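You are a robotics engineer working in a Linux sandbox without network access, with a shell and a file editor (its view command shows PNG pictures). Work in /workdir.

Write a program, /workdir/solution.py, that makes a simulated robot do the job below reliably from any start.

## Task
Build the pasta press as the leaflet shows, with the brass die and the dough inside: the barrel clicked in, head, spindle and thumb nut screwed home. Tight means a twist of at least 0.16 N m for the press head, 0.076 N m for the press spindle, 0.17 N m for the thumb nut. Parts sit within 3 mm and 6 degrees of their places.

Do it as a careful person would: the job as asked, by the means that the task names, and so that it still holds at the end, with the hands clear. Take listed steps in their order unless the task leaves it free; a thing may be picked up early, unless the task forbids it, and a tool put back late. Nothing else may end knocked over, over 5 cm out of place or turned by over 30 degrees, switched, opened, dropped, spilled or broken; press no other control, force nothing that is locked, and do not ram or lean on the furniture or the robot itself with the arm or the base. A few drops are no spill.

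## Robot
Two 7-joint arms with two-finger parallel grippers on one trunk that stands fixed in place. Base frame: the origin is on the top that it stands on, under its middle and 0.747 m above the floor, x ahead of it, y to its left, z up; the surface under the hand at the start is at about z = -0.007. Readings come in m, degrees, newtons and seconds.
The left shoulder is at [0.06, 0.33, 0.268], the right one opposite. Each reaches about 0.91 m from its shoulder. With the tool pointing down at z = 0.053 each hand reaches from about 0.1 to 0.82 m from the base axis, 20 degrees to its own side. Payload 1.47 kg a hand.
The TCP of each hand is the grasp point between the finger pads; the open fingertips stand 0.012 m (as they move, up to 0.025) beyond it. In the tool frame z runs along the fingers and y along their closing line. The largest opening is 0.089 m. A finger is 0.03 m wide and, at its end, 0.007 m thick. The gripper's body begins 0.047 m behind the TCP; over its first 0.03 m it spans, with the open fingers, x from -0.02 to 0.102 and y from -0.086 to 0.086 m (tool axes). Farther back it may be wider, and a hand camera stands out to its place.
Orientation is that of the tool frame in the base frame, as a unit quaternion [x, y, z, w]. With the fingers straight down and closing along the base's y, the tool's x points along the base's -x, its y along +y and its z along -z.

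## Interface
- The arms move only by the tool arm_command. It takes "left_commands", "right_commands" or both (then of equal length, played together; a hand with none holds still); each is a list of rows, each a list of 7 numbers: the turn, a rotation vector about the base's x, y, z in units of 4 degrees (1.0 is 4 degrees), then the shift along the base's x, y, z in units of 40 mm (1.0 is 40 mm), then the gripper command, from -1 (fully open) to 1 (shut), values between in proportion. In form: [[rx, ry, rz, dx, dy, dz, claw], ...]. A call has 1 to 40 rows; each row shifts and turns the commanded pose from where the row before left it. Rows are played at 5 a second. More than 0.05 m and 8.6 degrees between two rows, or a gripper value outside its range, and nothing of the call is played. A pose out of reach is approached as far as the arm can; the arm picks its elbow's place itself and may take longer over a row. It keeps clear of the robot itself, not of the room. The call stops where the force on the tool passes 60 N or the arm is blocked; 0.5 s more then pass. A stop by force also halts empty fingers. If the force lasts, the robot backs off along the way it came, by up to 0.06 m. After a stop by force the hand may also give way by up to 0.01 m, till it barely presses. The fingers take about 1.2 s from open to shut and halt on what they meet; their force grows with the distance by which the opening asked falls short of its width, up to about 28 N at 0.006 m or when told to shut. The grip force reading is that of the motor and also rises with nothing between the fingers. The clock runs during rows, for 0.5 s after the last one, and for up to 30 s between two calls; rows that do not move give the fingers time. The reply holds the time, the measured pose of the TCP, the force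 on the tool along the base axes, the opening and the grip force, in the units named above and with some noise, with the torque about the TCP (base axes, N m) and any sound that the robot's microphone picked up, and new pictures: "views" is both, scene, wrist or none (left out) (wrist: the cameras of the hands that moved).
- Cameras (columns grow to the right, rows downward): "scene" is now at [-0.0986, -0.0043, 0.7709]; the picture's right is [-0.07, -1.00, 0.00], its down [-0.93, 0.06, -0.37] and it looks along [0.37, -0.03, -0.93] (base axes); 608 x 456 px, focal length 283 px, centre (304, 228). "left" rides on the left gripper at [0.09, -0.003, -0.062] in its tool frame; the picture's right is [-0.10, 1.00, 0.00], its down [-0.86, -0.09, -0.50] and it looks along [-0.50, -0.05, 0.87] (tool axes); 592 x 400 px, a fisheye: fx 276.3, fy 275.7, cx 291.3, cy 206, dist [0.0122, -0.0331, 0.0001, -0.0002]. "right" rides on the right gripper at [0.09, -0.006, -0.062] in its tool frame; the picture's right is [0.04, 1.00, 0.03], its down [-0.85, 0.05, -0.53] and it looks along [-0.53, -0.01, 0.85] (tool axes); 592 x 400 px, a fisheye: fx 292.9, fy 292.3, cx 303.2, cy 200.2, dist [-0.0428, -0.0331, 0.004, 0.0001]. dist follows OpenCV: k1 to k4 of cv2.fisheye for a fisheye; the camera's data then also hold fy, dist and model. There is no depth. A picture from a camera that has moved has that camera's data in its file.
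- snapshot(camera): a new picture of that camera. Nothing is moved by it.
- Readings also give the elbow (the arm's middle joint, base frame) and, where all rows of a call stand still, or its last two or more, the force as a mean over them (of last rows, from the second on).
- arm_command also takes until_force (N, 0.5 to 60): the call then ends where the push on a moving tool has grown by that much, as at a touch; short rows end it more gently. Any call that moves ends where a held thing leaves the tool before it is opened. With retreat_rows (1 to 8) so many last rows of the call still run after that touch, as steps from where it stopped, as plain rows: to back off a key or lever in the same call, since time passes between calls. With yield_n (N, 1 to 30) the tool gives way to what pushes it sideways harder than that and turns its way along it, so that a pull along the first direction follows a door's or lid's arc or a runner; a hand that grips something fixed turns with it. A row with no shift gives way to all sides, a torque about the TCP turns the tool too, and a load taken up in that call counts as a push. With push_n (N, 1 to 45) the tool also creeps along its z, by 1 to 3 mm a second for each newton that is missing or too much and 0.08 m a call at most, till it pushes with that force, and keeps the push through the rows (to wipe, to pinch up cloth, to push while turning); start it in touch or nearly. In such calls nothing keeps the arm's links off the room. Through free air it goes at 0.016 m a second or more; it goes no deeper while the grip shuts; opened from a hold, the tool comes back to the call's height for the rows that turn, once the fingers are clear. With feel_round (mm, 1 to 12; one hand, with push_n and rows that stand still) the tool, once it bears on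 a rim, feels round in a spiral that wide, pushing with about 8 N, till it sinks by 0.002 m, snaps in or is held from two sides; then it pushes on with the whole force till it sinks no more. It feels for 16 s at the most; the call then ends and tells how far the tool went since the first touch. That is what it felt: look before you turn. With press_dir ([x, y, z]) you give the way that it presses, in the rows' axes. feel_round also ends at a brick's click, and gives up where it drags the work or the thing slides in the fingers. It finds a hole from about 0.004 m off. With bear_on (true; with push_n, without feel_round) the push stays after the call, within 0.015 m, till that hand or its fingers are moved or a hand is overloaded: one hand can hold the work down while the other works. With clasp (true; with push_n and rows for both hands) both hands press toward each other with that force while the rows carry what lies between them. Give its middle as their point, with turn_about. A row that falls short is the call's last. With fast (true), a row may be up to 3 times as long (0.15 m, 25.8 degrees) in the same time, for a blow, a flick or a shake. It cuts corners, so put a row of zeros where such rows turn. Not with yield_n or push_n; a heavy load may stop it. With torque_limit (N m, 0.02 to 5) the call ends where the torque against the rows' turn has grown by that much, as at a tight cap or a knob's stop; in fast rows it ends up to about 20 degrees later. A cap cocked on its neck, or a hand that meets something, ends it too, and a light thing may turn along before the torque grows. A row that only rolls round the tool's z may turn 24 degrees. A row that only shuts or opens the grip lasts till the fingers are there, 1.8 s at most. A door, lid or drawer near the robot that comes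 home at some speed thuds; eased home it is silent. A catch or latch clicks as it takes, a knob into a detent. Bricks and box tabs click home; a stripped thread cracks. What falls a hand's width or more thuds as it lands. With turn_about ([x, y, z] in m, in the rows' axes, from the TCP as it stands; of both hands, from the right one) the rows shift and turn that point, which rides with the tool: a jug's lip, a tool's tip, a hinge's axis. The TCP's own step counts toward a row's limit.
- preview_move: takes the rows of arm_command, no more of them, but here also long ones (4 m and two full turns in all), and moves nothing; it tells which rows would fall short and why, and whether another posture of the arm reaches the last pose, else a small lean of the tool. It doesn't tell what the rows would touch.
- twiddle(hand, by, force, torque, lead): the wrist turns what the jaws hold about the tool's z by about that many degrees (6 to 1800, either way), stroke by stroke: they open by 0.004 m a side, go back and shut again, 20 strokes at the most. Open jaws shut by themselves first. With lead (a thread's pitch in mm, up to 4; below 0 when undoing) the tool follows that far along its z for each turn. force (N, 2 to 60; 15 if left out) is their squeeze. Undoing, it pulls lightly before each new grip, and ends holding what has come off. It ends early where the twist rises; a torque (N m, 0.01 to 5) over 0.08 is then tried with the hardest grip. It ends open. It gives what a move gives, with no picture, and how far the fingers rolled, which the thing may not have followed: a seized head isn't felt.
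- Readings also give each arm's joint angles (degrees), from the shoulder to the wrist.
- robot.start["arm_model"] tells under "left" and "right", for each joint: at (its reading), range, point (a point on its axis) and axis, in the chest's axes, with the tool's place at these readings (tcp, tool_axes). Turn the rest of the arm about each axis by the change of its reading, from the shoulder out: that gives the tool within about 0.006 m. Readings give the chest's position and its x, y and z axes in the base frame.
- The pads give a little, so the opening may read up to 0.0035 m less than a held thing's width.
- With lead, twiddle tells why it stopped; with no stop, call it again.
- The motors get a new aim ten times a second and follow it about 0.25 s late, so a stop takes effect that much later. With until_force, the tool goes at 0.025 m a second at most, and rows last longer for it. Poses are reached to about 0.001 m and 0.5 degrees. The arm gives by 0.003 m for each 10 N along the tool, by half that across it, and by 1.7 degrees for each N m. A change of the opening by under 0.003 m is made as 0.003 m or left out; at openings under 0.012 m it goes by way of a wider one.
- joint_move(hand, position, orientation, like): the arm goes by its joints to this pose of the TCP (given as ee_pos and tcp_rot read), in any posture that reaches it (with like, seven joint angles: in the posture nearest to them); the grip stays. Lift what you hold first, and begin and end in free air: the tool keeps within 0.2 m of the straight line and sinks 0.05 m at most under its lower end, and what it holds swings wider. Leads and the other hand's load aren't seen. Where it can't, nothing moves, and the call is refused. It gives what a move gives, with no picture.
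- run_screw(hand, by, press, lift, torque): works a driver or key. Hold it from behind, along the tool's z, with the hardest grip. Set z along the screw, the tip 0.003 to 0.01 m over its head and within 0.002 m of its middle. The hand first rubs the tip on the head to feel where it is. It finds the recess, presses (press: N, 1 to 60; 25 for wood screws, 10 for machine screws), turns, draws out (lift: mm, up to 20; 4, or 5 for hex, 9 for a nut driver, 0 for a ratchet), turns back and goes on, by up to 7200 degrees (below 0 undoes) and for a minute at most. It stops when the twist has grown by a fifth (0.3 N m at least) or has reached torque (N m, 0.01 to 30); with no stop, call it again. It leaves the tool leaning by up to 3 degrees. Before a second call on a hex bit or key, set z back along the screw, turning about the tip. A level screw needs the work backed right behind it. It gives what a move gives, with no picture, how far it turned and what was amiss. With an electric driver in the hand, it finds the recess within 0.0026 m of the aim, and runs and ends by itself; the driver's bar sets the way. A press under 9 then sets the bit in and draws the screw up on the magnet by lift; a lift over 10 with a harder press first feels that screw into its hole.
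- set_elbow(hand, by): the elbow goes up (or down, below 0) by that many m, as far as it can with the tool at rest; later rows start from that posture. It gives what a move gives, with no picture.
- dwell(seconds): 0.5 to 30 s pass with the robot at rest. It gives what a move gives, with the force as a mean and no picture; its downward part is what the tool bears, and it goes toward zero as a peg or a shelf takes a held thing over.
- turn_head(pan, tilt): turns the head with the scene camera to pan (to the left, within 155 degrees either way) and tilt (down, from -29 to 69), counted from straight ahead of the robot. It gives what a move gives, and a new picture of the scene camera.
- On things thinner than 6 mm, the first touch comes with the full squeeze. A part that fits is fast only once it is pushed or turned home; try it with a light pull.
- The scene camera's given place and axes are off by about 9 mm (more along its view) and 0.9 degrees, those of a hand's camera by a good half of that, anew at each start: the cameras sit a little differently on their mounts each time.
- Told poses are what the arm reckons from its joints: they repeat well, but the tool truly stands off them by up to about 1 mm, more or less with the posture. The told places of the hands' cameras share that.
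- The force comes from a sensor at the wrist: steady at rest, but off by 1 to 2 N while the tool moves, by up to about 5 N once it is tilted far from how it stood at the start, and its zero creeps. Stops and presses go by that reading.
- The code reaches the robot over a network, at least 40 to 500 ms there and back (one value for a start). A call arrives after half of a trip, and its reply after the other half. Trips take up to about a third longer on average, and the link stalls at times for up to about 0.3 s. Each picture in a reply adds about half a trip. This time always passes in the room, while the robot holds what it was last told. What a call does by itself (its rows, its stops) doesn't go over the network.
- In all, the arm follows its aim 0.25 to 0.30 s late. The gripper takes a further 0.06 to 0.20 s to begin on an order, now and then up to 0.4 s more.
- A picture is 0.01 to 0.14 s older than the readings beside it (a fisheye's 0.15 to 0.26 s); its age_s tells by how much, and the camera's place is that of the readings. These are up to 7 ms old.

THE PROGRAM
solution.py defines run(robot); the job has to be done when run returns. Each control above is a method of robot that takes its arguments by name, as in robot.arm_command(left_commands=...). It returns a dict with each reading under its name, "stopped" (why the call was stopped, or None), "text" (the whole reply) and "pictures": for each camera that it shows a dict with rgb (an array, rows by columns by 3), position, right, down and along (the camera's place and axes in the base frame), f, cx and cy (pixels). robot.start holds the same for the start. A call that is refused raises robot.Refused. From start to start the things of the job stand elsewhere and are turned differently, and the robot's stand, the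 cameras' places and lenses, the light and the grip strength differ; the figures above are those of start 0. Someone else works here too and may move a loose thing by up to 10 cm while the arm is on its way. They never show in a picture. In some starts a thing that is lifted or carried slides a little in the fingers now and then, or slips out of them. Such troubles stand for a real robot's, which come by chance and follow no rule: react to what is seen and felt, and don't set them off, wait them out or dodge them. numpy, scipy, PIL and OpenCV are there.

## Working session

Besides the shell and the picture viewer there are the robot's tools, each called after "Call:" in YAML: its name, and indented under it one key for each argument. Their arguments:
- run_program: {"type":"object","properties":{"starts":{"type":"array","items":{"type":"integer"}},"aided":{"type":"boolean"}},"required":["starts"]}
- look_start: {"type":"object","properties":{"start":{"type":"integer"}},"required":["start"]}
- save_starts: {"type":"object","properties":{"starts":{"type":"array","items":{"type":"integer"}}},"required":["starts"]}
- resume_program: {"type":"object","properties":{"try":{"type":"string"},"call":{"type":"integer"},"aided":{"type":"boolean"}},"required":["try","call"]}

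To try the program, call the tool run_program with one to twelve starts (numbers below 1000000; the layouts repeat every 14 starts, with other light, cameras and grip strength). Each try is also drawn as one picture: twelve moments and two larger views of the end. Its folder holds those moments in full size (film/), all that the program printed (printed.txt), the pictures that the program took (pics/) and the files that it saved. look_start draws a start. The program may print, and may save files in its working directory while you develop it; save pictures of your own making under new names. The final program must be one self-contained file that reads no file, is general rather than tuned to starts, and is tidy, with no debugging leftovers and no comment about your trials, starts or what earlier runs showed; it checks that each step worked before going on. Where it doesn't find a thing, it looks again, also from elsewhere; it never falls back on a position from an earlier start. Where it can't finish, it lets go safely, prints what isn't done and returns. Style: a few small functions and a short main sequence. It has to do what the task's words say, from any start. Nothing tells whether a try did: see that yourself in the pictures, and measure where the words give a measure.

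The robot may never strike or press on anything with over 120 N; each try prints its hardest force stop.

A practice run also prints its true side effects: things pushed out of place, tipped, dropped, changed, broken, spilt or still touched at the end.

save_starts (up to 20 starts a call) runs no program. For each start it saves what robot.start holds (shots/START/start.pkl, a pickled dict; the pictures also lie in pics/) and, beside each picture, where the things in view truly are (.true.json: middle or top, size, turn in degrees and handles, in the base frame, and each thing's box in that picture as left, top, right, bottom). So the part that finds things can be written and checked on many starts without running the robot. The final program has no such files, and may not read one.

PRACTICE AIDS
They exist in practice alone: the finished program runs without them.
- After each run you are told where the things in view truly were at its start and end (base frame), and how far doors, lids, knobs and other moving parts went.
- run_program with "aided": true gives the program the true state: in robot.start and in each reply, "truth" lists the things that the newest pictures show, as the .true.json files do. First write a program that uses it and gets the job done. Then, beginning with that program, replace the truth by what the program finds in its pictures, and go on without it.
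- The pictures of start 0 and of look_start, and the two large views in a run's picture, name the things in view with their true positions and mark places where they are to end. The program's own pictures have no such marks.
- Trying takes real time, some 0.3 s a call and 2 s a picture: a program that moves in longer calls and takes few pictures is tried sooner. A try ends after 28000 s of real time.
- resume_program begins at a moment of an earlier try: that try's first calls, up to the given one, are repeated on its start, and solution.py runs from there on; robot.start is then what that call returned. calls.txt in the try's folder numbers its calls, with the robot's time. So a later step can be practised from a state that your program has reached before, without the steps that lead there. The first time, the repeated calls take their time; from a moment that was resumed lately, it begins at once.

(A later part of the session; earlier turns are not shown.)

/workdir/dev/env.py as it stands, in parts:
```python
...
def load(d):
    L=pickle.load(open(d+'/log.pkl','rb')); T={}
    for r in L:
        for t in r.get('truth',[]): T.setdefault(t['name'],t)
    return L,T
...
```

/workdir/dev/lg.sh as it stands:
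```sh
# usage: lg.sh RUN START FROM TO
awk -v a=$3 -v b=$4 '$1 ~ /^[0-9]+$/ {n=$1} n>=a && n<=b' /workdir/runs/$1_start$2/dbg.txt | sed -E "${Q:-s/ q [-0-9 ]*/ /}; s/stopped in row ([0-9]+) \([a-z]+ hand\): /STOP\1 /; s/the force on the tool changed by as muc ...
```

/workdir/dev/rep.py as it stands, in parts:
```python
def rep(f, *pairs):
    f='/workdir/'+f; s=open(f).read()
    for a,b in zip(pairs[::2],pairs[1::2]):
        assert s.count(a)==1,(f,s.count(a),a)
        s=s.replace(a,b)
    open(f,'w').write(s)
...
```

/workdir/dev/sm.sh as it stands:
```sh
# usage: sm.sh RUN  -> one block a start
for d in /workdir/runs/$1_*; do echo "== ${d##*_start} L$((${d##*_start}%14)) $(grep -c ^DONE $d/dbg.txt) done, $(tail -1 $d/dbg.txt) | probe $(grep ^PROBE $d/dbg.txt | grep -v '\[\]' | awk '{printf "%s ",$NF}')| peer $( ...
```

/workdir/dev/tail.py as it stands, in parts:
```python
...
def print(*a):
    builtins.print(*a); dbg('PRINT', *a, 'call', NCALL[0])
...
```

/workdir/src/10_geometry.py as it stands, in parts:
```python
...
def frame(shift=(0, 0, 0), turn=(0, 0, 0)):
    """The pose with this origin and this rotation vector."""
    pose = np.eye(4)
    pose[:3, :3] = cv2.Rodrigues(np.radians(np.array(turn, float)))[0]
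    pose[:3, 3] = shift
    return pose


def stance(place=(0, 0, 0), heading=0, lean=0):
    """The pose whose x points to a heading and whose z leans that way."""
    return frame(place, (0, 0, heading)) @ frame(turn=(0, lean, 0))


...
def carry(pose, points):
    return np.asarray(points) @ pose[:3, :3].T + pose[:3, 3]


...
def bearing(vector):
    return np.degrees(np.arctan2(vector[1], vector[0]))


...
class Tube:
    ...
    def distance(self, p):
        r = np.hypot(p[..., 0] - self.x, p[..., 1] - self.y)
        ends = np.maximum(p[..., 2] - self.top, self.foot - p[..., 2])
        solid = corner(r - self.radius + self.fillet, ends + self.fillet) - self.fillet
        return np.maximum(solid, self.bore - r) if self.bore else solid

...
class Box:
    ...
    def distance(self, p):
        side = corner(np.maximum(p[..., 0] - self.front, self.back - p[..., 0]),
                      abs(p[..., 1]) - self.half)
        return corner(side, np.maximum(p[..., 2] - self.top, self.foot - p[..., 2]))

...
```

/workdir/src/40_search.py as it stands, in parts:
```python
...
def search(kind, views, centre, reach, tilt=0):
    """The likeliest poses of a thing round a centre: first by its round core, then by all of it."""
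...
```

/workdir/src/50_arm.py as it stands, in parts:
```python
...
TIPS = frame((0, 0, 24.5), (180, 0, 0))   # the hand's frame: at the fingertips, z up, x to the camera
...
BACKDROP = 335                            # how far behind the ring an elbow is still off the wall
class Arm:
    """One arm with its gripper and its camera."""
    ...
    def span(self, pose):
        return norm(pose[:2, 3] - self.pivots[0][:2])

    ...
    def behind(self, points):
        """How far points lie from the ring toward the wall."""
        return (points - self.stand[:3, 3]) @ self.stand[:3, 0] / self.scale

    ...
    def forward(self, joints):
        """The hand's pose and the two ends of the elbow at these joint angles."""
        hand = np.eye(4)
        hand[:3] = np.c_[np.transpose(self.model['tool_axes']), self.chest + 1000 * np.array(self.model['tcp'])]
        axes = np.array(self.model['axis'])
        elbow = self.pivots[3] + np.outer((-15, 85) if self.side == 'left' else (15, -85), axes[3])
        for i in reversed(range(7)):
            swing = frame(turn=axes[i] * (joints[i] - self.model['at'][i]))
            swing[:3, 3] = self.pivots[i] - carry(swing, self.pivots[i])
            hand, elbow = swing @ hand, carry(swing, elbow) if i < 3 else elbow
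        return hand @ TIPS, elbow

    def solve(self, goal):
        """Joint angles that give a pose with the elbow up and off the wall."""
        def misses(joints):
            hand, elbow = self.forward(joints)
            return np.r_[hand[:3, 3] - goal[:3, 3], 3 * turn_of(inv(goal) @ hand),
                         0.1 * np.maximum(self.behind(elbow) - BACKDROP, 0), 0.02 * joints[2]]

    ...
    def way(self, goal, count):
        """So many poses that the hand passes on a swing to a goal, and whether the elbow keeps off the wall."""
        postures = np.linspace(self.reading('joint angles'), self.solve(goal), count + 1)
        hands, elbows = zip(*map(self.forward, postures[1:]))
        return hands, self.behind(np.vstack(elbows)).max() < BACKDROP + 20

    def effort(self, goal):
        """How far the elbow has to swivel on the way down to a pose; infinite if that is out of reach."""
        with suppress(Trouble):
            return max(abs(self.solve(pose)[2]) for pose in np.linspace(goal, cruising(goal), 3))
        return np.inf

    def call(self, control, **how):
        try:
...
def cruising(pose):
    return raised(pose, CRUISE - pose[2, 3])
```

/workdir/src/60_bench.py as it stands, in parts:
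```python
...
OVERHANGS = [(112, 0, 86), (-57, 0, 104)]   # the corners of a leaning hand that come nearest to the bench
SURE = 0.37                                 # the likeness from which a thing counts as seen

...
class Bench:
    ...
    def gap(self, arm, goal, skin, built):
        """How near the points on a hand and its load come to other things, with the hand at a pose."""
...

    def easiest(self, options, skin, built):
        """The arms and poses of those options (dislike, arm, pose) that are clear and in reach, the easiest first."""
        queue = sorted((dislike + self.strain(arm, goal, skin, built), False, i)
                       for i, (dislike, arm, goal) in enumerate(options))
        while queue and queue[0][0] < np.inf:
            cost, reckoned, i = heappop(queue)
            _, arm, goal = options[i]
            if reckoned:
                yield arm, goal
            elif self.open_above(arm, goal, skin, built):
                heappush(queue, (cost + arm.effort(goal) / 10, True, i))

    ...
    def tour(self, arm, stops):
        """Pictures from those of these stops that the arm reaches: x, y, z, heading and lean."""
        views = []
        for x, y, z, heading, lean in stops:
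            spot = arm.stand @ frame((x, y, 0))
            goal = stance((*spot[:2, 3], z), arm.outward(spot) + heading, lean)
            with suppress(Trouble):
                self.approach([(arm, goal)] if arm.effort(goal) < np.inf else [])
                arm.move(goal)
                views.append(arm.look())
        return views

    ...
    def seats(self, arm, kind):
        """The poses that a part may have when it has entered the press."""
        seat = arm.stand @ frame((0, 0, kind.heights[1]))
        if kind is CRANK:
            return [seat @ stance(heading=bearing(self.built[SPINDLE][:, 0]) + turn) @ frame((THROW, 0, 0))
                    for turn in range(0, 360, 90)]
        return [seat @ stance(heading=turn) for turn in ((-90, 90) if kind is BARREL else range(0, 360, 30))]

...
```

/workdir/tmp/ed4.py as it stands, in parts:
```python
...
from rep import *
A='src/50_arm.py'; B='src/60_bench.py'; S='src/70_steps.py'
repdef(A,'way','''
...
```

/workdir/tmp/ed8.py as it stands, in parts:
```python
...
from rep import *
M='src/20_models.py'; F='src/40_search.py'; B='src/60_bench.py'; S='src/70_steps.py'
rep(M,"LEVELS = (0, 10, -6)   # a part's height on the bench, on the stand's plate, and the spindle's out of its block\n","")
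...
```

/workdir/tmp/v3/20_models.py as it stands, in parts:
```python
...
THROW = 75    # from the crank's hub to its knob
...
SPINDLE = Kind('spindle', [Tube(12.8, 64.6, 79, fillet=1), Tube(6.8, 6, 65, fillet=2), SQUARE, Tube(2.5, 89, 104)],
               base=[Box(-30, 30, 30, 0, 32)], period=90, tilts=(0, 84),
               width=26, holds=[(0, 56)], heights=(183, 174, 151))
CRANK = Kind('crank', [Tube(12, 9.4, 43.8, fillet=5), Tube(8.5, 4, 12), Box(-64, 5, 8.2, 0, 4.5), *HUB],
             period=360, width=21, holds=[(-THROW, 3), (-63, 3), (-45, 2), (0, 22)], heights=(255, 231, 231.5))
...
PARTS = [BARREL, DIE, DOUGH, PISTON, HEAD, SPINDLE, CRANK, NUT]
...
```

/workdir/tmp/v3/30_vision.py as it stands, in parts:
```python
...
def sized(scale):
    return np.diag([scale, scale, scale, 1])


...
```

```bash
cd /workdir && sed -n 1,30p tmp/t41.py; cat > tmp/t50.py <<'EOF'
import pickle,re,glob,sys
exec(''.join(open(f).read() for f in sorted(glob.glob('/workdir/src/[0-9]*.py'))))
np.set_printoptions(precision=0,suppress=True,linewidth=200)
class R: pass
def chain_(arm,q):
    P=arm.pivots.copy(); ax=np.array(arm.model['axis'],float); A=ax.copy()
    for i in reversed(range(7)):
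        sw=frame(turn=ax[i]*(q[i]-arm.model['at'][i])); sw[:3,3]=arm.pivots[i]-carry(sw,arm.pivots[i])
        P[i+1:]=carry(sw,P[i+1:]); A[i+1:]=A[i+1:]@sw[:3,:3].T
    return P,A
for s,n in ((113,634),(127,96),(150,678),(125,748)):
    d='/workdir/runs/035_start%d/'%s; r=R(); r.start=pickle.load(open(d+'log.pkl','rb'))[0]
    T=open(d+'dbg.txt').read()
    m=re.findall(r'CAL (\w+) \((\S+) (\S+) (\S+) h(\S+) .* S (\S+)',T)[-1]
    st=stance([float(x) for x in m[1:4]],float(m[4]))@sized(float(m[5])); arm=Arm(r,m[0],st)
    l=re.search(r'^%d .*'%n,T,re.M)[0]; q=np.array(re.search(r' q ((?:-?\d+ ){7})',l)[1].split(),float)
    P,A=chain_(arm,q); H=arm.forward(q)[0]
    print(s,'stand',st[:3,3],'hand',H[:3,3],q); print(' base',P[1:].round().tolist()); print(' in hand',carry(inv(H),P[3:]).round().tolist())
EOF
python tmp/t50.py;  Q=s/zzz// W=215 sh dev/lg.sh 035 125 744 752
```

```text
exec(open('/workdir/tmp/t13.py').read().split('def one')[0])
def one(d):
    b=mk(d); row=[]; t=time.time(); st=b.arm.stand
    for k in PARTS:
        pl=b.places.pop(k); o=next(b.grasps(k,pl,True),None)
        if o is None: row.append('NONE')
        else:
            arm,g=o; e=next(b.entries(arm,k,inv(g)@arm.stand@pl))
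            row.append(desc(*o)+'>'+desc(*e)[5:]+' d%d'%norm(pl[:2,3]))
        b.built[k]=raised(inv(st)@b.seats(b.arms[0],k)[-1],k.heights[2]-k.heights[1])
    return '%2d '%(int(d.split('start')[1])%14)+'|'.join(' '.join(r.split()) for r in row)
if __name__=='__main__':
    for t in pmap(one,SURV[1:]): print(t)
113 stand [501. 350.  -8.] hand [691. 387.  90.] [ 12.  25. -19. 119. -34.   6.  56.]
 base [[60.0, 330.0, 268.0], [181.0, 305.0, 534.0], [229.0, 312.0, 513.0], [493.0, 368.0, 289.0], [493.0, 368.0, 289.0], [602.0, 348.0, 234.0]]
 in hand [[-134.0, 121.0, 605.0], [-42.0, 63.0, 271.0], [-42.0, 63.0, 271.0], [0.0, -0.0, 174.0]]
127 stand [501. 350.  -9.] hand [385. 337. 146.] [-27. -51.  24. 174.  60.  38. -71.]
 base [[60.0, 330.0, 268.0], [-143.0, 227.0, 453.0], [-107.0, 222.0, 490.0], [202.0, 328.0, 361.0], [202.0, 328.0, 361.0], [296.0, 370.0, 293.0]]
 in hand [[-167.0, -278.0, 517.0], [-25.0, -72.0, 271.0], [-25.0, -72.0, 271.0], [-0.0, -0.0, 174.0]]
150 stand [527. 356.  -7.] hand [685. 485.  90.] [  2.  31. -10. 102. -40.  37.  98.]
 base [[60.0, 330.0, 268.0], [211.0, 325.0, 519.0], [255.0, 333.0, 493.0], [556.0, 383.0, 319.0], [556.0, 383.0, 319.0], [646.0, 399.0, 237.0]]
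 in hand [[-3.0, 333.0, 509.0], [11.0, 75.0, 271.0], [11.0, 75.0, 271.0], [-0.0, -0.0, 174.0]]
125 stand [ 204. -356.   -9.] hand [ 234. -447.  331.] [-34. -52.   0. 136.   0.  96. -25.]
 base [[60.0, -330.0, 268.0], [-131.0, -201.0, 449.0], [-105.0, -219.0, 490.0], [171.0, -405.0, 603.0], [171.0, -405.0, 603.0], [234.0, -447.0, 506.0]]
 in hand [[-370.0, 173.0, 158.0], [-69.0, 32.0, 271.0], [-69.0, 32.0, 271.0], [-0.0, -0.0, 174.0]]
745 tour/move r t1827 (203.6 -355.5 319.8 h49.6 t0.1) F 0.32 -0.13 0.01 w88.8 0.1 q -9 -65 0 142 0 103 -58 
BEHOLD crank 0.47
DONE crank (138.6 -316.9 217.8 h149.2 t6.0) TRUE 169 -334 z216..275 yaw 150 tilt 8
STEP thumb nut call 746
747 grip/rest r t1834 (203.6 -355.5 319.8 h49.6 t0.0) F 0.26 -0.13 0.05 w38.9 0.0 q -9 -65 0 142 0 103 -58 
748 travel/swing r t1838 (227.7 -447.3 329.6 h-9.8 t0.4) F 0.1 0.9 0.4 w38.9 0.0 q -34 -52 0 136 0 96 -25 like -71 -35 0 129 0 86 22  the right upper arm leant on something, up to 77 N stops so far: 1 stopped (right
749 travel/swing r t1840 (155.2 -608.3 320.0 h-74.2 t0.5) F 0.1 -0.1 0.1 w38.9 0.1 q -68 -35 -1 129 0 86 3  stops so far: 1
751 reach_for/move r t1843 (155.2 -607.5 139.9 h-73.9 t-0.3) F 0.23 -0.29 -0.38 w38.9 0.0 q -68 -31 -2 156 -1 54 4  stops so far: 1
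   sight thumb nut (156.2 -607.5 -8.7 h5.9 t0.0) TRUE 156 -607 z-9..6 yaw -75 tilt 0 like 0.71
```

```bash
cd /workdir && ls runs/035_start125/film | head -20; grep -E "leant|blocked" runs/035_start125/dbg.txt | cut -c1-330; grep -l leant runs/03[1-4]*/dbg.txt; sed -n 748,749p runs/035_start125/calls.txt | cut -c1-400
```

```text
00_0s.png
01_69s.png
02_120s.png
03_272s.png
04_435s.png
05_690s.png
06_964s.png
07_1211s.png
08_1494s.png
09_2040s.png
10_2506s.png
11_3038s.png
748 convey/travel/swing r t1838 (227.7 -447.3 329.6 h-9.8 t0.4) F 0.1 0.9 0.4 w38.9 0.0 q -34 -52 0 136 0 96 -25 like -71 -35 0 129 0 86 22  the right upper arm leant on something, up to 77 N stops so far: 1 stopped (right hand): the arm was blocked (upper arm on something outside); the commanded pose is now the measured one
1012 install/install/screw r t2418 (203.9 -355.4 247.6 h-53.4 t-0.7) F 0.5 -0.4 -0.1 w38.9 0.1 q -5 -72 -1 156 -2 95 47  the right upper arm leant on something, up to 39 N stops so far: 2 stopped: the arm was blocked; the commanded pose is now the measured one fingers rolled: 90.0 strokes: 2
1030 install/install/screw r t2452 (203.5 -355.8 248.7 h-129.8 t-0.3) F -3.5 2.6 4.3 w25.7 28.3 q -33 -74 11 155 10 97 101  the right upper arm leant on something, up to 78 N stops so far: 3 stopped: the arm was blocked; the commanded pose is now the measured one fingers rolled: 40.0 strokes: 1
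1127 install/install/screw r t2672 (204.0 -355.5 244.2 h-82.5 t-0.8) F 0.5 -2.2 0.0 w25.7 28.1 q -21 -73 6 157 5 95 62  the right upper arm leant on something, up to 52 N stops so far: 4 stopped: the arm was blocked (upper arm on something outside); the commanded pose is now the measured one fingers rolled: 348.0 strokes: 4
1128 let_go/grip/rest r t2673 (203.9 -355.3 244.3 h-82.5 t-0.7) F 0.28 -0.76 -0.12 w39.9 0.0 q -21 -74 6 157 5 95 62  the right upper arm leant on something, up to 35 N stops so far: 4
1129 screw/let_go/move r t2675 (203.7 -355.3 289.5 h-82.5 t-0.8) F 0.06 -0.56 -0.01 w39.9 0.0 q -22 -69 5 148 5 100 62  the right upper arm leant on something, up to 36 N stops so far: 4
1130 travel/rise/move r t2676 (203.6 -354.6 319.6 h-82.5 t-0.8) F 0.19 -0.56 -0.03 w39.9 0.1 q -22 -67 5 142 4 103 62  the right upper arm leant on something, up to 37 N stops so far: 4
1131 convey/travel/swing r t2678 (203.4 -355.7 319.8 h-10.0 t-0.3) F 0.2 -0.6 -0.2 w39.9 0.0 q -9 -65 0 142 0 103 0  the right upper arm leant on something, up to 37 N stops so far: 4
1145 install/install/screw r t2707 (203.5 -355.5 248.1 h-136.2 t-0.3) F -2.7 -0.1 4.1 w26.4 27.4 q -35 -74 12 155 11 98 106  the right upper arm leant on something, up to 62 N stops so far: 5 stopped: the arm was blocked; the commanded pose is now the measured one fingers rolled: 62.0 strokes: 2
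1164 install/install/screw r t2766 (203.8 -355.6 246.4 h-112.5 t0.6) F -5.3 0.5 6.9 w25.7 27.9 q -33 -75 11 156 11 97 83  the right upper arm leant on something, up to 78 N stops so far: 6 stopped: the arm was blocked (upper arm on something outside); the commanded pose is now the measured one fingers rolled: 399.0 strokes: 4
1279 install/install/screw r t3024 (204.4 -355.8 244.0 h-115.2 t0.4) F 0.7 -2.0 -0.1 w25.7 28.0 q -34 -75 11 156 11 97 85  the right upper arm leant on something, up to 93 N stops so far: 8, the hardest at 72 N stopped: the arm was blocked (upper arm on something outside); the commanded pose is now the measured one fingers rolle
1280 let_go/grip/rest r t3025 (204.4 -355.5 244.0 h-115.1 t0.4) F -1.39 -1.2 0.24 w39.9 0.1 q -34 -75 11 156 11 97 85  the right upper arm leant on something, up to 66 N stops so far: 9, the hardest at 72 N stopped in row 1 (right hand): the arm was blocked (upper arm on something outside); the commanded pose is now the measured
1281 screw/let_go/move r t3026 (199.0 -350.2 245.1 h-115.1 t-0.6) F -0.5 0.1 0.1 w39.9 0.1 q -33 -77 12 157 11 99 86  the right upper arm leant on something, up to 51 N stops so far: 10, the hardest at 72 N stopped in row 2 (right hand): the arm was blocked (upper arm on something outside); the commanded pose is now the measured
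1282 let_go/grip/rest r t3029 (199.2 -349.3 245.3 h-115.1 t-1.3) F 0.68 -0.83 -0.28 w54.1 0.0 q -33 -78 12 157 12 99 86  the right upper arm leant on something, up to 44 N stops so far: 10, the hardest at 72 N
1283 free_hand/let_go/move r t3031 (192.6 -344.3 277.0 h-115.0 t-0.6) F -0.3 0.2 -0.9 w54.1 0.1 q -33 -75 11 151 11 103 86  the right upper arm leant on something, up to 54 N stops so far: 11, the hardest at 72 N stopped in row 5 (right hand): the arm was blocked (upper arm on something outside); the commanded pose is now the me
1284 let_go/grip/rest r t3033 (192.7 -344.1 277.0 h-115.0 t-0.8) F 0.36 -0.67 -0.15 w68.0 0.1 q -33 -75 11 151 11 103 86  the right upper arm leant on something, up to 43 N stops so far: 11, the hardest at 72 N
1285 free_hand/let_go/move r t3035 (192.4 -343.4 311.2 h-114.9 t-0.9) F 0.7 -0.8 -0.1 w68.0 0.2 q -34 -72 10 144 10 106 86  the right upper arm leant on something, up to 69 N stops so far: 12, the hardest at 72 N stopped in row 4 (right hand): the arm was blocked (upper arm on something outside); the commanded pose is now the me
1286 let_go/grip/rest r t3036 (192.5 -343.0 311.2 h-114.9 t0.8) F 0.46 -0.74 -0.09 w81.8 0.0 q -34 -72 10 144 10 106 86  the right upper arm leant on something, up to 58 N stops so far: 13, the hardest at 72 N stopped in row 1 (right hand): the arm was blocked (upper arm on something outside); the commanded pose is now the measu
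1287 free_hand/let_go/move r t3037 (192.5 -342.8 311.2 h-114.9 t0.8) F 0.6 -0.9 0.0 w81.8 0.0 q -34 -72 10 144 10 106 86  the right upper arm leant on something, up to 53 N stops so far: 14, the hardest at 72 N stopped in row 1 (right hand): the arm was blocked (upper arm on something outside); the commanded pose is now the meas
1288 withdraw/move r t3038 (192.8 -342.8 347.1 h-114.9 t-0.9) F 0.2 -0.7 0.0 w81.8 0.0 q -34 -68 9 137 9 109 86  the right upper arm leant on something, up to 67 N stops so far: 15, the hardest at 72 N stopped in row 3 (right hand): the arm was blocked (upper arm on something outside); the commanded pose is now the measured one
runs/032_start100/dbg.txt
runs/032_start107/dbg.txt
runs/032_start127/dbg.txt
runs/032_start150/dbg.txt
748 1837.6 s joint_move
749 1840.2 s joint_move
```

View /workdir/runs/035_start125/film.png

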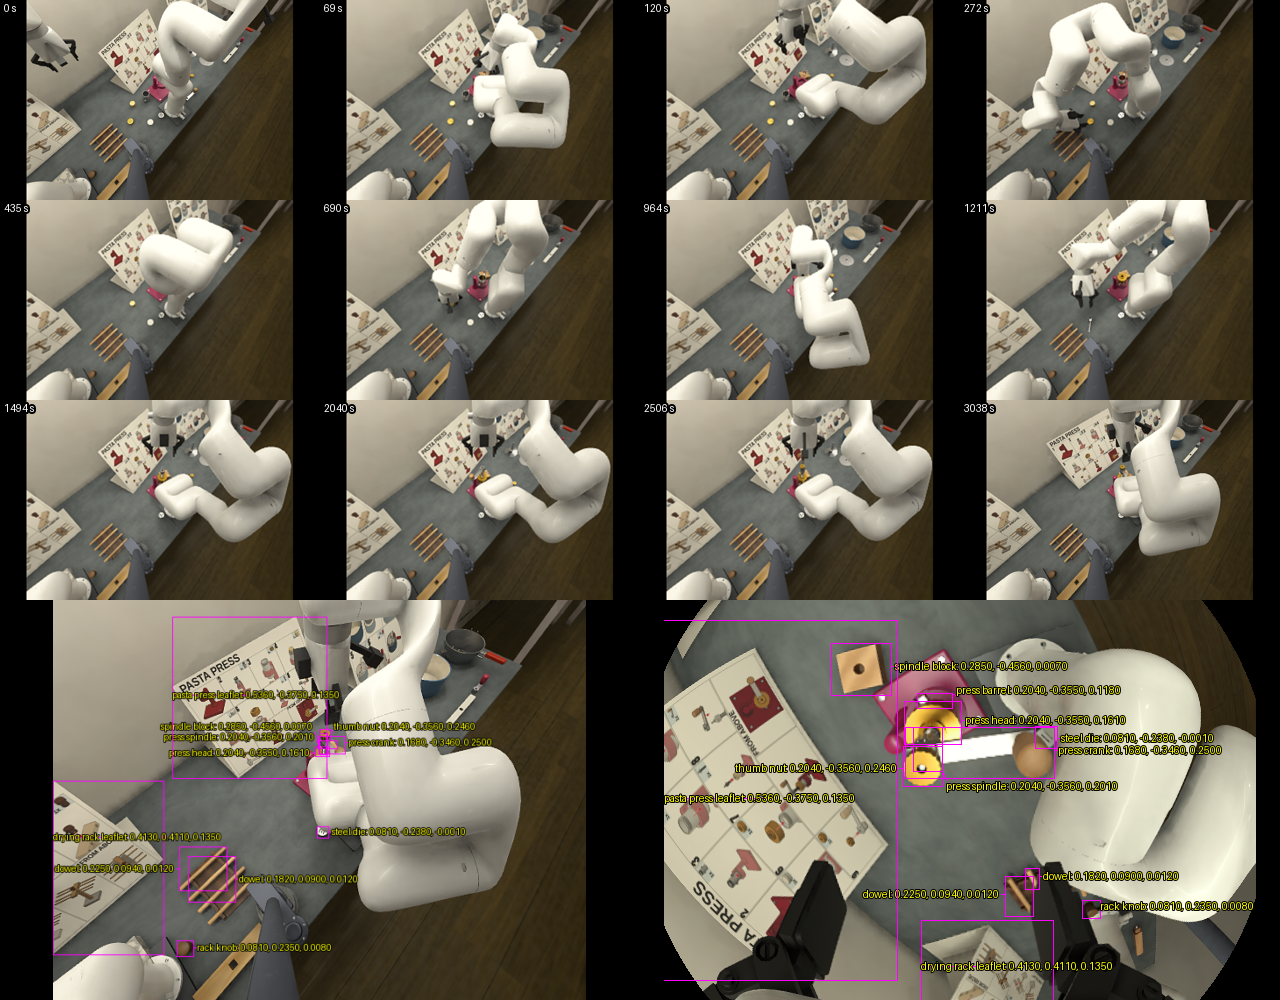

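```bash
cd /workdir; cat > tmp/t51.py <<'EOF'
exec(open('/workdir/tmp/t50.py').read().split('for s,n in')[0])
for d in sorted(glob.glob('/workdir/runs/033_*/')):
    r=R(); r.start=pickle.load(open(d+'log.pkl','rb'))[0]
    T=open(d+'dbg.txt').read()
    m=re.findall(r'CAL (\w+) \((\S+) (\S+) (\S+) h(\S+) .* S (\S+)',T)[-1]
    st=stance([float(x) for x in m[1:4]],float(m[4]))@sized(float(m[5])); arms={s[0]:Arm(r,s,st) for s in('left','right')}
    built={}; best=(999,); q4=(0,); foot=(999,); cr=''
    for l in T.split('\n'):
        m=re.match(r'DONE (.*) \((\S+) (\S+) (\S+) h(\S+) ',l)
        if m:
            k=[k for k in PARTS if k.name==m[1]][0]; built[k]=stance([float(x) for x in m.groups()[1:4]],float(m[5]))@sized(arms['l'].scale)
            if k is CRANK: cr='crank h%s span %d'%(m[5],min(a.span(built[k]) for a in arms.values()))
        m=re.match(r'(\d+) \S+ ([lr]) .* q ((?:-?\d+ ){7})',l)
        if m:
            q=np.array(m[3].split(),float); a=arms[m[2]]; P,_=chain_(a,q)
            for k,p in built.items(): best=min(best,(int(distance(k.shape,carry(inv(p),P[4]))),k.name,m[1]))
            q4=max(q4,(int(q[3]),m[1])); foot=min(foot,(int(norm(P[4]-P[1])),m[1]))
    print(d[-4:-1],int(d[-4:-1])%14,best,q4,foot,cr)
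print(arms['l'].model['range'])
EOF
python tmp/t51.py
```

```text
100 2 (173, 'barrel', '311') (177, '434') (154, '267') crank h97.5 span 306
102 4 (177, 'crank', '543') (178, '378') (149, '376') crank h99.9 span 318
104 6 (76, 'spindle', '426') (179, '99') (144, '100') crank h20.8 span 208
105 7 (119, 'crank', '547') (178, '499') (149, '315') crank h-139.5 span 270
107 9 (107, 'crank', '486') (177, '430') (154, '260') crank h-93.2 span 281
111 13 (131, 'crank', '540') (179, '109') (144, '108') crank h22.2 span 214
112 0 (93, 'crank', '493') (178, '187') (149, '182') crank h-78.1 span 272
115 3 (124, 'crank', '620') (178, '251') (149, '249') crank h-71.2 span 282
120 8 (164, 'spindle', '437') (178, '433') (149, '181') crank h45.8 span 366
127 1 (78, 'spindle', '444') (174, '240') (170, '238') crank h-25.0 span 505
145 5 (57, 'crank', '484') (174, '229') (170, '227') crank h34.0 span 508
150 10 (61, 'crank', '424') (159, '167') (247, '159') crank h80.9 span 490
[[-175.0, 175.0], [-116.0, 118.0], [-175.0, 175.0], [-3.0, 181.0], [-175.0, 175.0], [-95.0, 178.0], [-175.0, 175.0]]
```

```bash
cd /workdir && python - <<'EOF'
import sys; sys.path.insert(0,'dev')
from rep import *
f='src/50_arm.py'
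rep(f,'''        """The hand's pose and the two ends of the elbow at these joint angles."""''','''        """The hand's pose at these joint angles, and the places of the wrist and of the elbow's two ends."""''',
'''        elbow = self.pivots[3] + np.outer((-15, 85) if self.side == 'left' else (15, -85), axes[3])
''','''        elbow = self.pivots[3] + np.outer((-15, 85) if self.side == 'left' else (15, -85), axes[3])
        limb = np.vstack([self.pivots[4], elbow])
''','''            hand, elbow = swing @ hand, carry(swing, elbow) if i < 3 else elbow
        return hand @ TIPS, elbow''','''            hand, limb = swing @ hand, carry(swing, limb) if i < 4 else limb
        return hand @ TIPS, limb''',
'hand, elbow = self.forward(joints)','hand, limb = self.forward(joints)','self.behind(elbow) - BACKDROP','self.behind(limb) - BACKDROP',
'hands, elbows = zip','hands, limbs = zip','np.vstack(elbows)','np.vstack(limbs)',
'''    def effort(self, goal):
        """How far the elbow has to swivel on the way down to a pose; infinite if that is out of reach."""
        with suppress(Trouble):
            return max(abs(self.solve(pose)[2]) for pose in np.linspace(goal, cruising(goal), 3))
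        return np.inf

''','')
f='src/60_bench.py'
rep(f,'''    def easiest(self''','''    def effort(self, arm, goal):
        """How far the elbow has to swivel on the way down to a pose; infinite if the wrist has no room there."""
        with suppress(Trouble):
            postures = [arm.solve(pose) for pose in np.linspace(goal, cruising(goal), 3)]
            wrist = arm.forward(postures[0])[1][:1]
            if self.gap(arm, goal, carry(inv(goal), wrist), self.built) > 65:
                return max(abs(joints[2]) for joints in postures)
        return np.inf

    def easiest(self''','cost + arm.effort(goal) / 10','cost + self.effort(arm, goal) / 10','if arm.effort(goal) < np.inf','if self.effort(arm, goal) < np.inf',
'''            return [seat @ stance(heading=bearing(self.built[SPINDLE][:, 0]) + turn) @ frame((THROW, 0, 0))
                    for turn in range(0, 360, 90)]
''','''            knobs = [seat @ stance(heading=bearing(self.built[SPINDLE][:, 0]) + turn) @ frame((THROW, 0, 0))
                     for turn in range(0, 360, 90)]
            return [knob for knob in knobs if arm.span(knob) > SHOULDER]
''','''SURE = 0.37''','''SHOULDER = 155                              # how far round an arm's foot its shoulder needs room
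SURE = 0.37''')
EOF
sed -n 1,25p tmp/t13.py; time OMP_NUM_THREADS=1 python tmp/t41.py
```

```text
exec(open('/workdir/dev/env.py').read())
class R: pass
def mk(d):
    L,T=load(d); C=pickle.load(open('/workdir/tmp/cals.pkl','rb'))[d]
    r=R(); r.start=L[0]; b=Bench.__new__(Bench); b.arms=[Arm(r,h,C[h][0]) for h in C]; st=b.arms[0].stand; b.arm=b.arms[0]
    b.places={k:inv(st)@true_pose(k,T,st) for k in PARTS+[SPARE]}; b.built={}; b.bases={SPINDLE:b.places[SPINDLE]}
    b.clearings=[(a + c) / 2 for a, c in combinations(b.places.values(), 2)] + [*b.places.values()]
    return b
def desc(arm,g): return '%s%3d %4d %3d e%2d'%(arm.side[0],arm.span(g),wrapped(bearing(g[:,0])-arm.outward(g)),round(-np.degrees(np.arcsin(g[2,0]))),arm.effort(g))
def one(d):
    b=mk(d); row=[]; t=time.time(); st=b.arm.stand
    for k in PARTS:
        pl=b.places.pop(k); o=next(b.grasps(k,pl,True),None)
        if o is None: row.append('      NONE       ')
        else:
            arm,g=o
            row.append(desc(*o)+(' x%d'%(inv(arm.stand@pl)@g)[0,3] if k is CRANK else ''))
        b.built[k]=raised(inv(st)@b.seats(b.arms[0],k)[-1],k.heights[2]-k.heights[1])
    return '%2d '%(int(d.split('start')[1])%14)+'|'.join(row)+' %ds'%(time.time()-t)
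if __name__=='__main__':
    for t in pmap(one,SURV[1:]): print(t)multiprocessing.pool.RemoteTraceback: 
"""
Traceback (most recent call last):
  File "/workdir/tmp/t41.py", line 9, in one
    row.append(desc(*o)+'>'+desc(*e)[5:]+' d%d'%norm(pl[:2,3]))
               ~~~~^^^^
  File "<string>", line 9, in desc
AttributeError: 'Arm' object has no attribute 'effort'
"""

The above exception was the direct cause of the following exception:

Traceback (most recent call last):
  File "/workdir/tmp/t41.py", line 13, in <module>
    for t in pmap(one,SURV[1:]): print(t)
             ~~~~^^^^^^^^^^^^^^
  File "<string>", line 45, in pmap
AttributeError: 'Arm' object has no attribute 'effort'

real	0m26.995s
user	0m45.602s
sys	0m0.265s
```

```bash
cd /workdir && sed -i 's/arm.effort(g))/abs(arm.solve(g)[2]))/' tmp/t13.py && sed -i 's/e=next(b.entries(arm,k,inv(g)@arm.stand@pl))/e=next(b.entries(arm,k,inv(backed(g,-POISE))@arm.stand@pl))/' tmp/t41.py && time OMP_NUM_THREADS=1 python tmp/t41.py
```

```text
 6 r160 18 16 e 2> 48 16 e 7 d126|r211 38 8 e 2> 7 8 e 0 d270|r249 9 0 e 0> 7 0 e 0 d207|r232 11 0 e 0> 7 0 e 0 d250|r174 -51 24 e 9> -13 24 e 2 d100|r236 -9 0 e 0> -42 0 e 0 d115|r212 17 8 e 1> -12 8 e 1 d249|r319 -3 0 e 0> 17 0 e 0 d212
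 9 l304 104 0 e 0> 76 0 e 0 d108|l154 21 24 e 3> -13 24 e 1 d242|l277 9 0 e 0> -3 0 e 0 d116|l226 44 0 e 0> -3 0 e 0 d141|r259 -90 0 e 0> 4 0 e 0 d125|r257 -4 0 e 0> 4 0 e 0 d153|r197 15 8 e 1> -5 8 e 0 d225|r142 -15 24 e 3> -5 24 e 0 d257
 2 l314 110 0 e 0> -75 0 e 0 d100|l150 2 24 e 0> -5 24 e 0 d240|l278 -20 0 e 0> -5 0 e 0 d179|l196 -3 8 e 0> -5 8 e 0 d214|r194 -29 16 e 3> 0 16 e 0 d142|r260 1 0 e 0> -9 0 e 0 d158|l447 -7 16 e 0> 35 16 e 2 d202|r119 8 32 e 2> 0 32 e 0 d236
 3 l285 109 0 e 0> 66 0 e 0 d110|l137 24 24 e 4> 6 24 e 0 d249|l325 -26 0 e 0> -13 0 e 0 d252|l183 -12 16 e 1> 6 16 e 0 d234|r186 62 16 e 8> -11 16 e 0 d155|r270 0 0 e 0> -10 0 e 0 d137|r166 9 16 e 1> -11 16 e 0 d250|r185 41 16 e 5> 0 16 e 0 d252
 4 l321 58 0 e 0> 24 0 e 0 d102|l313 131 0 e 0> 4 0 e 0 d108|l342 -118 0 e 0> -5 0 e 0 d180|l173 0 16 e 0> 4 16 e 0 d280|r196 -33 8 e 2> 11 8 e 0 d159|r239 9 0 e 0> 1 0 e 0 d198|r137 29 24 e 5> -9 24 e 0 d261|r202 -11 8 e 0> 1 8 e 0 d174
 7 l309 128 0 e 0> -51 0 e 0 d88|l157 9 24 e 1> 8 24 e 0 d244|l284 -23 0 e 0> -1 0 e 0 d218|l188 2 16 e 0> 8 16 e 0 d216|r192 -24 8 e 1> -3 8 e 0 d146|r267 5 0 e 0> -3 0 e 0 d183|l452 19 16 e 0> 35 16 e 2 d215|r192 -5 16 e 0> -3 16 e 0 d200
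11 l395 94 0 e 0> 48 0 e 0 d119|l145 -12 24 e 2> 9 24 e 0 d281|l272 113 0 e 0> -1 0 e 0 d103|l221 -34 8 e 2> -11 8 e 0 d246|l351 -65 16 e 4> 9 16 e 0 d72|r222 -7 0 e 0> -12 0 e 0 d144|l439 0 16 e 0> 39 16 e 2 d215|r305 139 0 e 0> -22 0 e 0 d211
12 l453 -25 0 e 0> -61 0 e 0 d120|l397 -54 0 e 0> 8 0 e 0 d262|l261 -136 0 e17> -1 0 e 0 d127|l289 -108 0 e 4> -11 0 e 0 d122|l518 -47 0 e 0> 8 0 e 0 d141|l510 1 0 e 0> -11 0 e 0 d181|l548 12 0 e 0> 8 0 e 0 d225|l449 18 0 e 0> -1 0 e 0 d130
13 r193 36 8 e 2> 46 8 e 3 d113|r282 27 0 e 0> 6 0 e 0 d279|r266 17 0 e 0> 6 0 e 0 d207|r186 -5 16 e 0> 6 16 e 0 d223|r222 41 8 e 2> 6 8 e 0 d149|r257 2 0 e 0> 6 0 e 0 d126|r134 3 24 e 0> -14 24 e 2 d219|r293 -24 0 e 0> -3 0 e 0 d251
 0 r426 -11 0 e 0> -25 0 e 0 d115|l159 1 16 e 0> -3 16 e 0 d228|l297 -30 0 e 0> -13 0 e 0 d249|l301 -6 0 e 0> -13 0 e 0 d149|r209 -139 -8 e 2> -5 -8 e 0 d119|r272 3 0 e 0> 4 0 e 0 d155|l489 0 0 e 0> 36 0 e 0 d242|r150 -5 24 e 1> -5 24 e 0 d252
 8 l286 15 0 e 0> 3 0 e 0 d120|l159 -10 16 e 1> 3 16 e 0 d265|l393 -22 0 e 0> 3 0 e 0 d222|l146 12 24 e 2> -6 24 e 0 d253|r182 -36 16 e 5> -1 16 e 0 d139|r307 -1 0 e 0> 8 0 e 0 d169|r220 -160 0 e 0> -10 0 e 0 d154|r189 133 -16 e 6> 7 -16 e 1 d221
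 1 l344 0 0 e27> -29 0 e 4 d104|l419 57 0 e 0> 0 0 e 2 d247|l236 -47 0 e39> 10 0 e 2 d214|l380 22 0 e14> 0 0 e 2 d130|l582 14 0 e13> 10 0 e 3 d170|l555 3 0 e12> 10 0 e 0 d154|l619 20 0 e13> 10 0 e 0 d261|l480 -12 0 e 2> 10 0 e 4 d153
 5 l324 26 0 e25> 19 0 e 5 d122|l454 -57 0 e 0> -10 0 e 3 d256|l181 -19 16 e39> -30 16 e10 d254|l282 -23 0 e35> 0 0 e 3 d194|l552 61 0 e12> 9 0 e 3 d122|l548 4 0 e12> 0 0 e 0 d173|l561 87 0 e 0> 9 0 e 0 d136|l635 7 0 e12> -10 0 e 2 d234
10 l365 -121 0 e39> 40 0 e 1 d104|l497 -40 0 e 0> -9 0 e 0 d250|l295 -35 0 e47> -9 0 e 0 d185|l411 49 8 e10> 50 8 e 7 d208|l567 -29 0 e27> 0 0 e 0 d109|l579 2 0 e 0> 10 0 e 7 d120|l663 43 -8 e26> 100 -8 e 0 d242|l634 56 0 e 0> 10 0 e11 d196
real	4m19.646s
user	8m14.401s
sys	0m0.567s
```

```bash
cd /workdir && awk '/STEP crank/{p=1} p' runs/035_start120/dbg.txt | grep -E "^[^0-9]|take/|left the tool" | sed -E 's/ q [-0-9 ]*/ /' | cut -c1-170 | tail -28; grep -E "^CAL" runs/035_start120/dbg.txt
```

```text
STEP crank call 662
   sight crank (73.1 -152.7 -5.8 h-70.8 t0.0) TRUE 60 -117 z-6..41 yaw -70 tilt 0 like 0.79
   sight crank (73.1 -152.9 -5.7 h-70.8 t0.0) TRUE 60 -117 z-6..41 yaw -70 tilt 0 like 0.67
   sight crank (73.2 -153.1 -5.4 h-70.7 t0.0) TRUE 60 -117 z-6..41 yaw -70 tilt 0 like 0.59
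677 take/grip/rest r t1604 (57.7 -109.0 -4.5 h-70.5 t-0.1) F 0.14 -0.75 1.0 w18.8 27.6 
   held crank (73.1 -152.9 29.4 h-70.5 t-0.1) TRUE 60 -117 z30..77 yaw -71 tilt 0
682 convey/hop/move r t1612 (73.8 -74.1 197.1 h-45.9 t0.9) F 0.21 -1.11 0.93 w0.0 22.3 heard: thud stopped in row 9 (right hand): the held thing left the tool; the comman
PRINT crank: it slipped out of the fingers call 682
SPOT steel die 97 100 1.00; thumb nut 228 -271 0.76;
IDENT crank 0.50 (194.7 -189.5 7.5 h35.5 t-87.9) TRUE 151 -193 z-7..20 yaw 37 tilt 90
   sight crank (195.7 -188.6 6.7 h36.4 t-87.9) TRUE 151 -193 z-7..20 yaw 37 tilt 90 like 0.44
   sight crank (195.5 -188.5 6.6 h36.6 t-87.9) TRUE 151 -193 z-7..20 yaw 37 tilt 90 like 0.51
   sight crank (195.4 -188.5 6.4 h36.8 t-87.9) TRUE 151 -193 z-7..20 yaw 37 tilt 90 like 0.44
748 take/grip/rest r t1786 (175.3 -162.9 -1.6 h126.7 t7.8) F 0.24 -0.9 0.44 w24.8 28.4 
   held crank (192.8 -185.3 41.3 h36.6 t-87.8) TRUE 148 -190 z28..54 yaw 37 tilt 90
   TROUBLE in enter it has to be set down and taken anew call 750 TRUE 148 -190 z28..54 yaw 37 tilt 90
PRINT crank: it has to be set down and taken anew call 750
   TROUBLE in free_hand no hand gets there call 750 TRUE 148 -190 z28..54 yaw 37 tilt 90
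   TROUBLE in free_hand no hand gets there call 750 TRUE 148 -190 z28..54 yaw 37 tilt 90
   TROUBLE in free_hand no hand gets there call 750 TRUE 148 -190 z28..54 yaw 37 tilt 90
   TROUBLE in install the crank could not be fitted call 750 TRUE 148 -190 z28..54 yaw 37 tilt 90
PRINT Stopped, as the crank could not be fitted. Not fitted: crank, thumb nut call 750
real 4584 cpu 1106
CAL right (191.5 -41.5 -5.7 h-6.6 t0.0) S 1.043
CAL left (190.9 -42.1 -5.0 h-6.7 t0.0) S 1.043
```

```bash
cd /workdir && grep -c "taken anew call" runs/035_*/dbg.txt | tr '\n' ' '; for s in 109 112; do echo; echo == $s; awk '/STEP brass/{p=1} /STEP dough/{p=0} p' runs/035_start$s/dbg.txt | grep -E "IDENT|take/|free_hand/feel|PRINT" | sed -E 's/ q [-0-9 ]*/ /; s/ F .*//' | cut -c1-150 | head -14; done
```

```text
runs/035_start100/dbg.txt:0 runs/035_start104/dbg.txt:0 runs/035_start109/dbg.txt:0 runs/035_start112/dbg.txt:18 runs/035_start113/dbg.txt:4 runs/035_start115/dbg.txt:18 runs/035_start120/dbg.txt:2 runs/035_start125/dbg.txt:2 runs/035_start126/dbg.txt:16 runs/035_start127/dbg.txt:0 runs/035_start145/dbg.txt:2 runs/035_start150/dbg.txt:0 
== 109
287 take/grip/rest l t694 (27.0 212.2 6.3 h-127.6 t23.5)

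== 112
276 take/grip/rest l t612 (108.1 194.9 4.0 h-71.3 t16.0)
```

```bash
cd /workdir; for s in 112 115 126; do echo == $s; n=$(grep -n "taken anew call" runs/035_start$s/dbg.txt | head -1 | cut -d: -f1); tail -n +$((n-25)) runs/035_start$s/dbg.txt | grep -E "IDENT|take/|free_hand/feel|PRINT" | sed -E 's/ q [-0-9 ]*/ /; s/ F .*//' | cut -c1-130 | head -9; done
```

```text
== 112
IDENT piston 0.83 (191.5 119.9 12.5 h-132.2 t89.4) TRUE 184 113 z-7..32 yaw 134 tilt 90
493 take/grip/rest l t1043 (175.4 104.4 3.0 h44.3 t0.0)
PRINT piston: it has to be set down and taken anew call 495
501 install/free_hand/feel l t1058 (203.5 152.4 2.9 h0.1 t-0.7)
IDENT piston 0.80 (226.1 155.2 12.4 h-179.7 t89.3) TRUE 216 155 z-9..35 yaw 90 tilt 90
543 take/grip/rest l t1144 (203.1 155.7 2.6 h-0.6 t-0.3)
PRINT piston: it has to be set down and taken anew call 545
550 install/free_hand/feel l t1158 (203.4 153.3 2.5 h-0.0 t-1.1)
IDENT piston 0.80 (226.3 153.4 12.4 h-178.1 t89.7) TRUE 216 153 z-10..35 yaw 90 tilt 90
== 115
IDENT brass die 0.55 (155.2 110.7 17.4 h45.8 t91.1) TRUE 149 105 z-8..42 yaw 135 tilt 90
273 take/grip/rest l t593 (141.3 97.4 6.1 h46.9 t0.2)
PRINT brass die: it has to be set down and taken anew call 275
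287 install/free_hand/feel l t623 (155.8 111.3 6.7 h-135.0 t1.1)
IDENT brass die 0.58 (153.6 109.1 17.4 h41.3 t90.3) TRUE 148 103 z-8..42 yaw -46 tilt 90
325 take/grip/rest l t706 (139.4 95.8 7.0 h44.9 t-0.5)
PRINT brass die: it has to be set down and taken anew call 327
337 install/free_hand/feel l t734 (156.4 111.8 7.0 h-134.9 t-0.2)
IDENT brass die 0.56 (154.0 109.4 17.4 h46.5 t90.5) TRUE 148 104 z-8..42 yaw 134 tilt 90
== 126
IDENT brass die 0.56 (206.8 96.7 12.7 h-174.8 t91.0) TRUE 215 97 z-14..39 yaw -90 tilt 90
273 take/grip/rest l t582 (227.1 97.0 1.8 h178.9 t-0.4)
PRINT brass die: it has to be set down and taken anew call 276
286 install/free_hand/feel l t608 (202.4 151.3 2.3 h-0.1 t0.9)
IDENT brass die 0.55 (205.2 152.0 12.6 h-175.2 t91.2) TRUE 214 153 z-14..39 yaw 91 tilt 90
321 take/grip/rest l t684 (225.3 153.0 2.0 h-178.3 t0.0)
PRINT brass die: it has to be set down and taken anew call 323
331 install/free_hand/feel l t705 (202.7 151.0 2.1 h0.0 t1.0)
IDENT brass die 0.56 (205.8 151.0 12.6 h179.0 t90.9) TRUE 214 151 z-14..39 yaw -91 tilt 90
```

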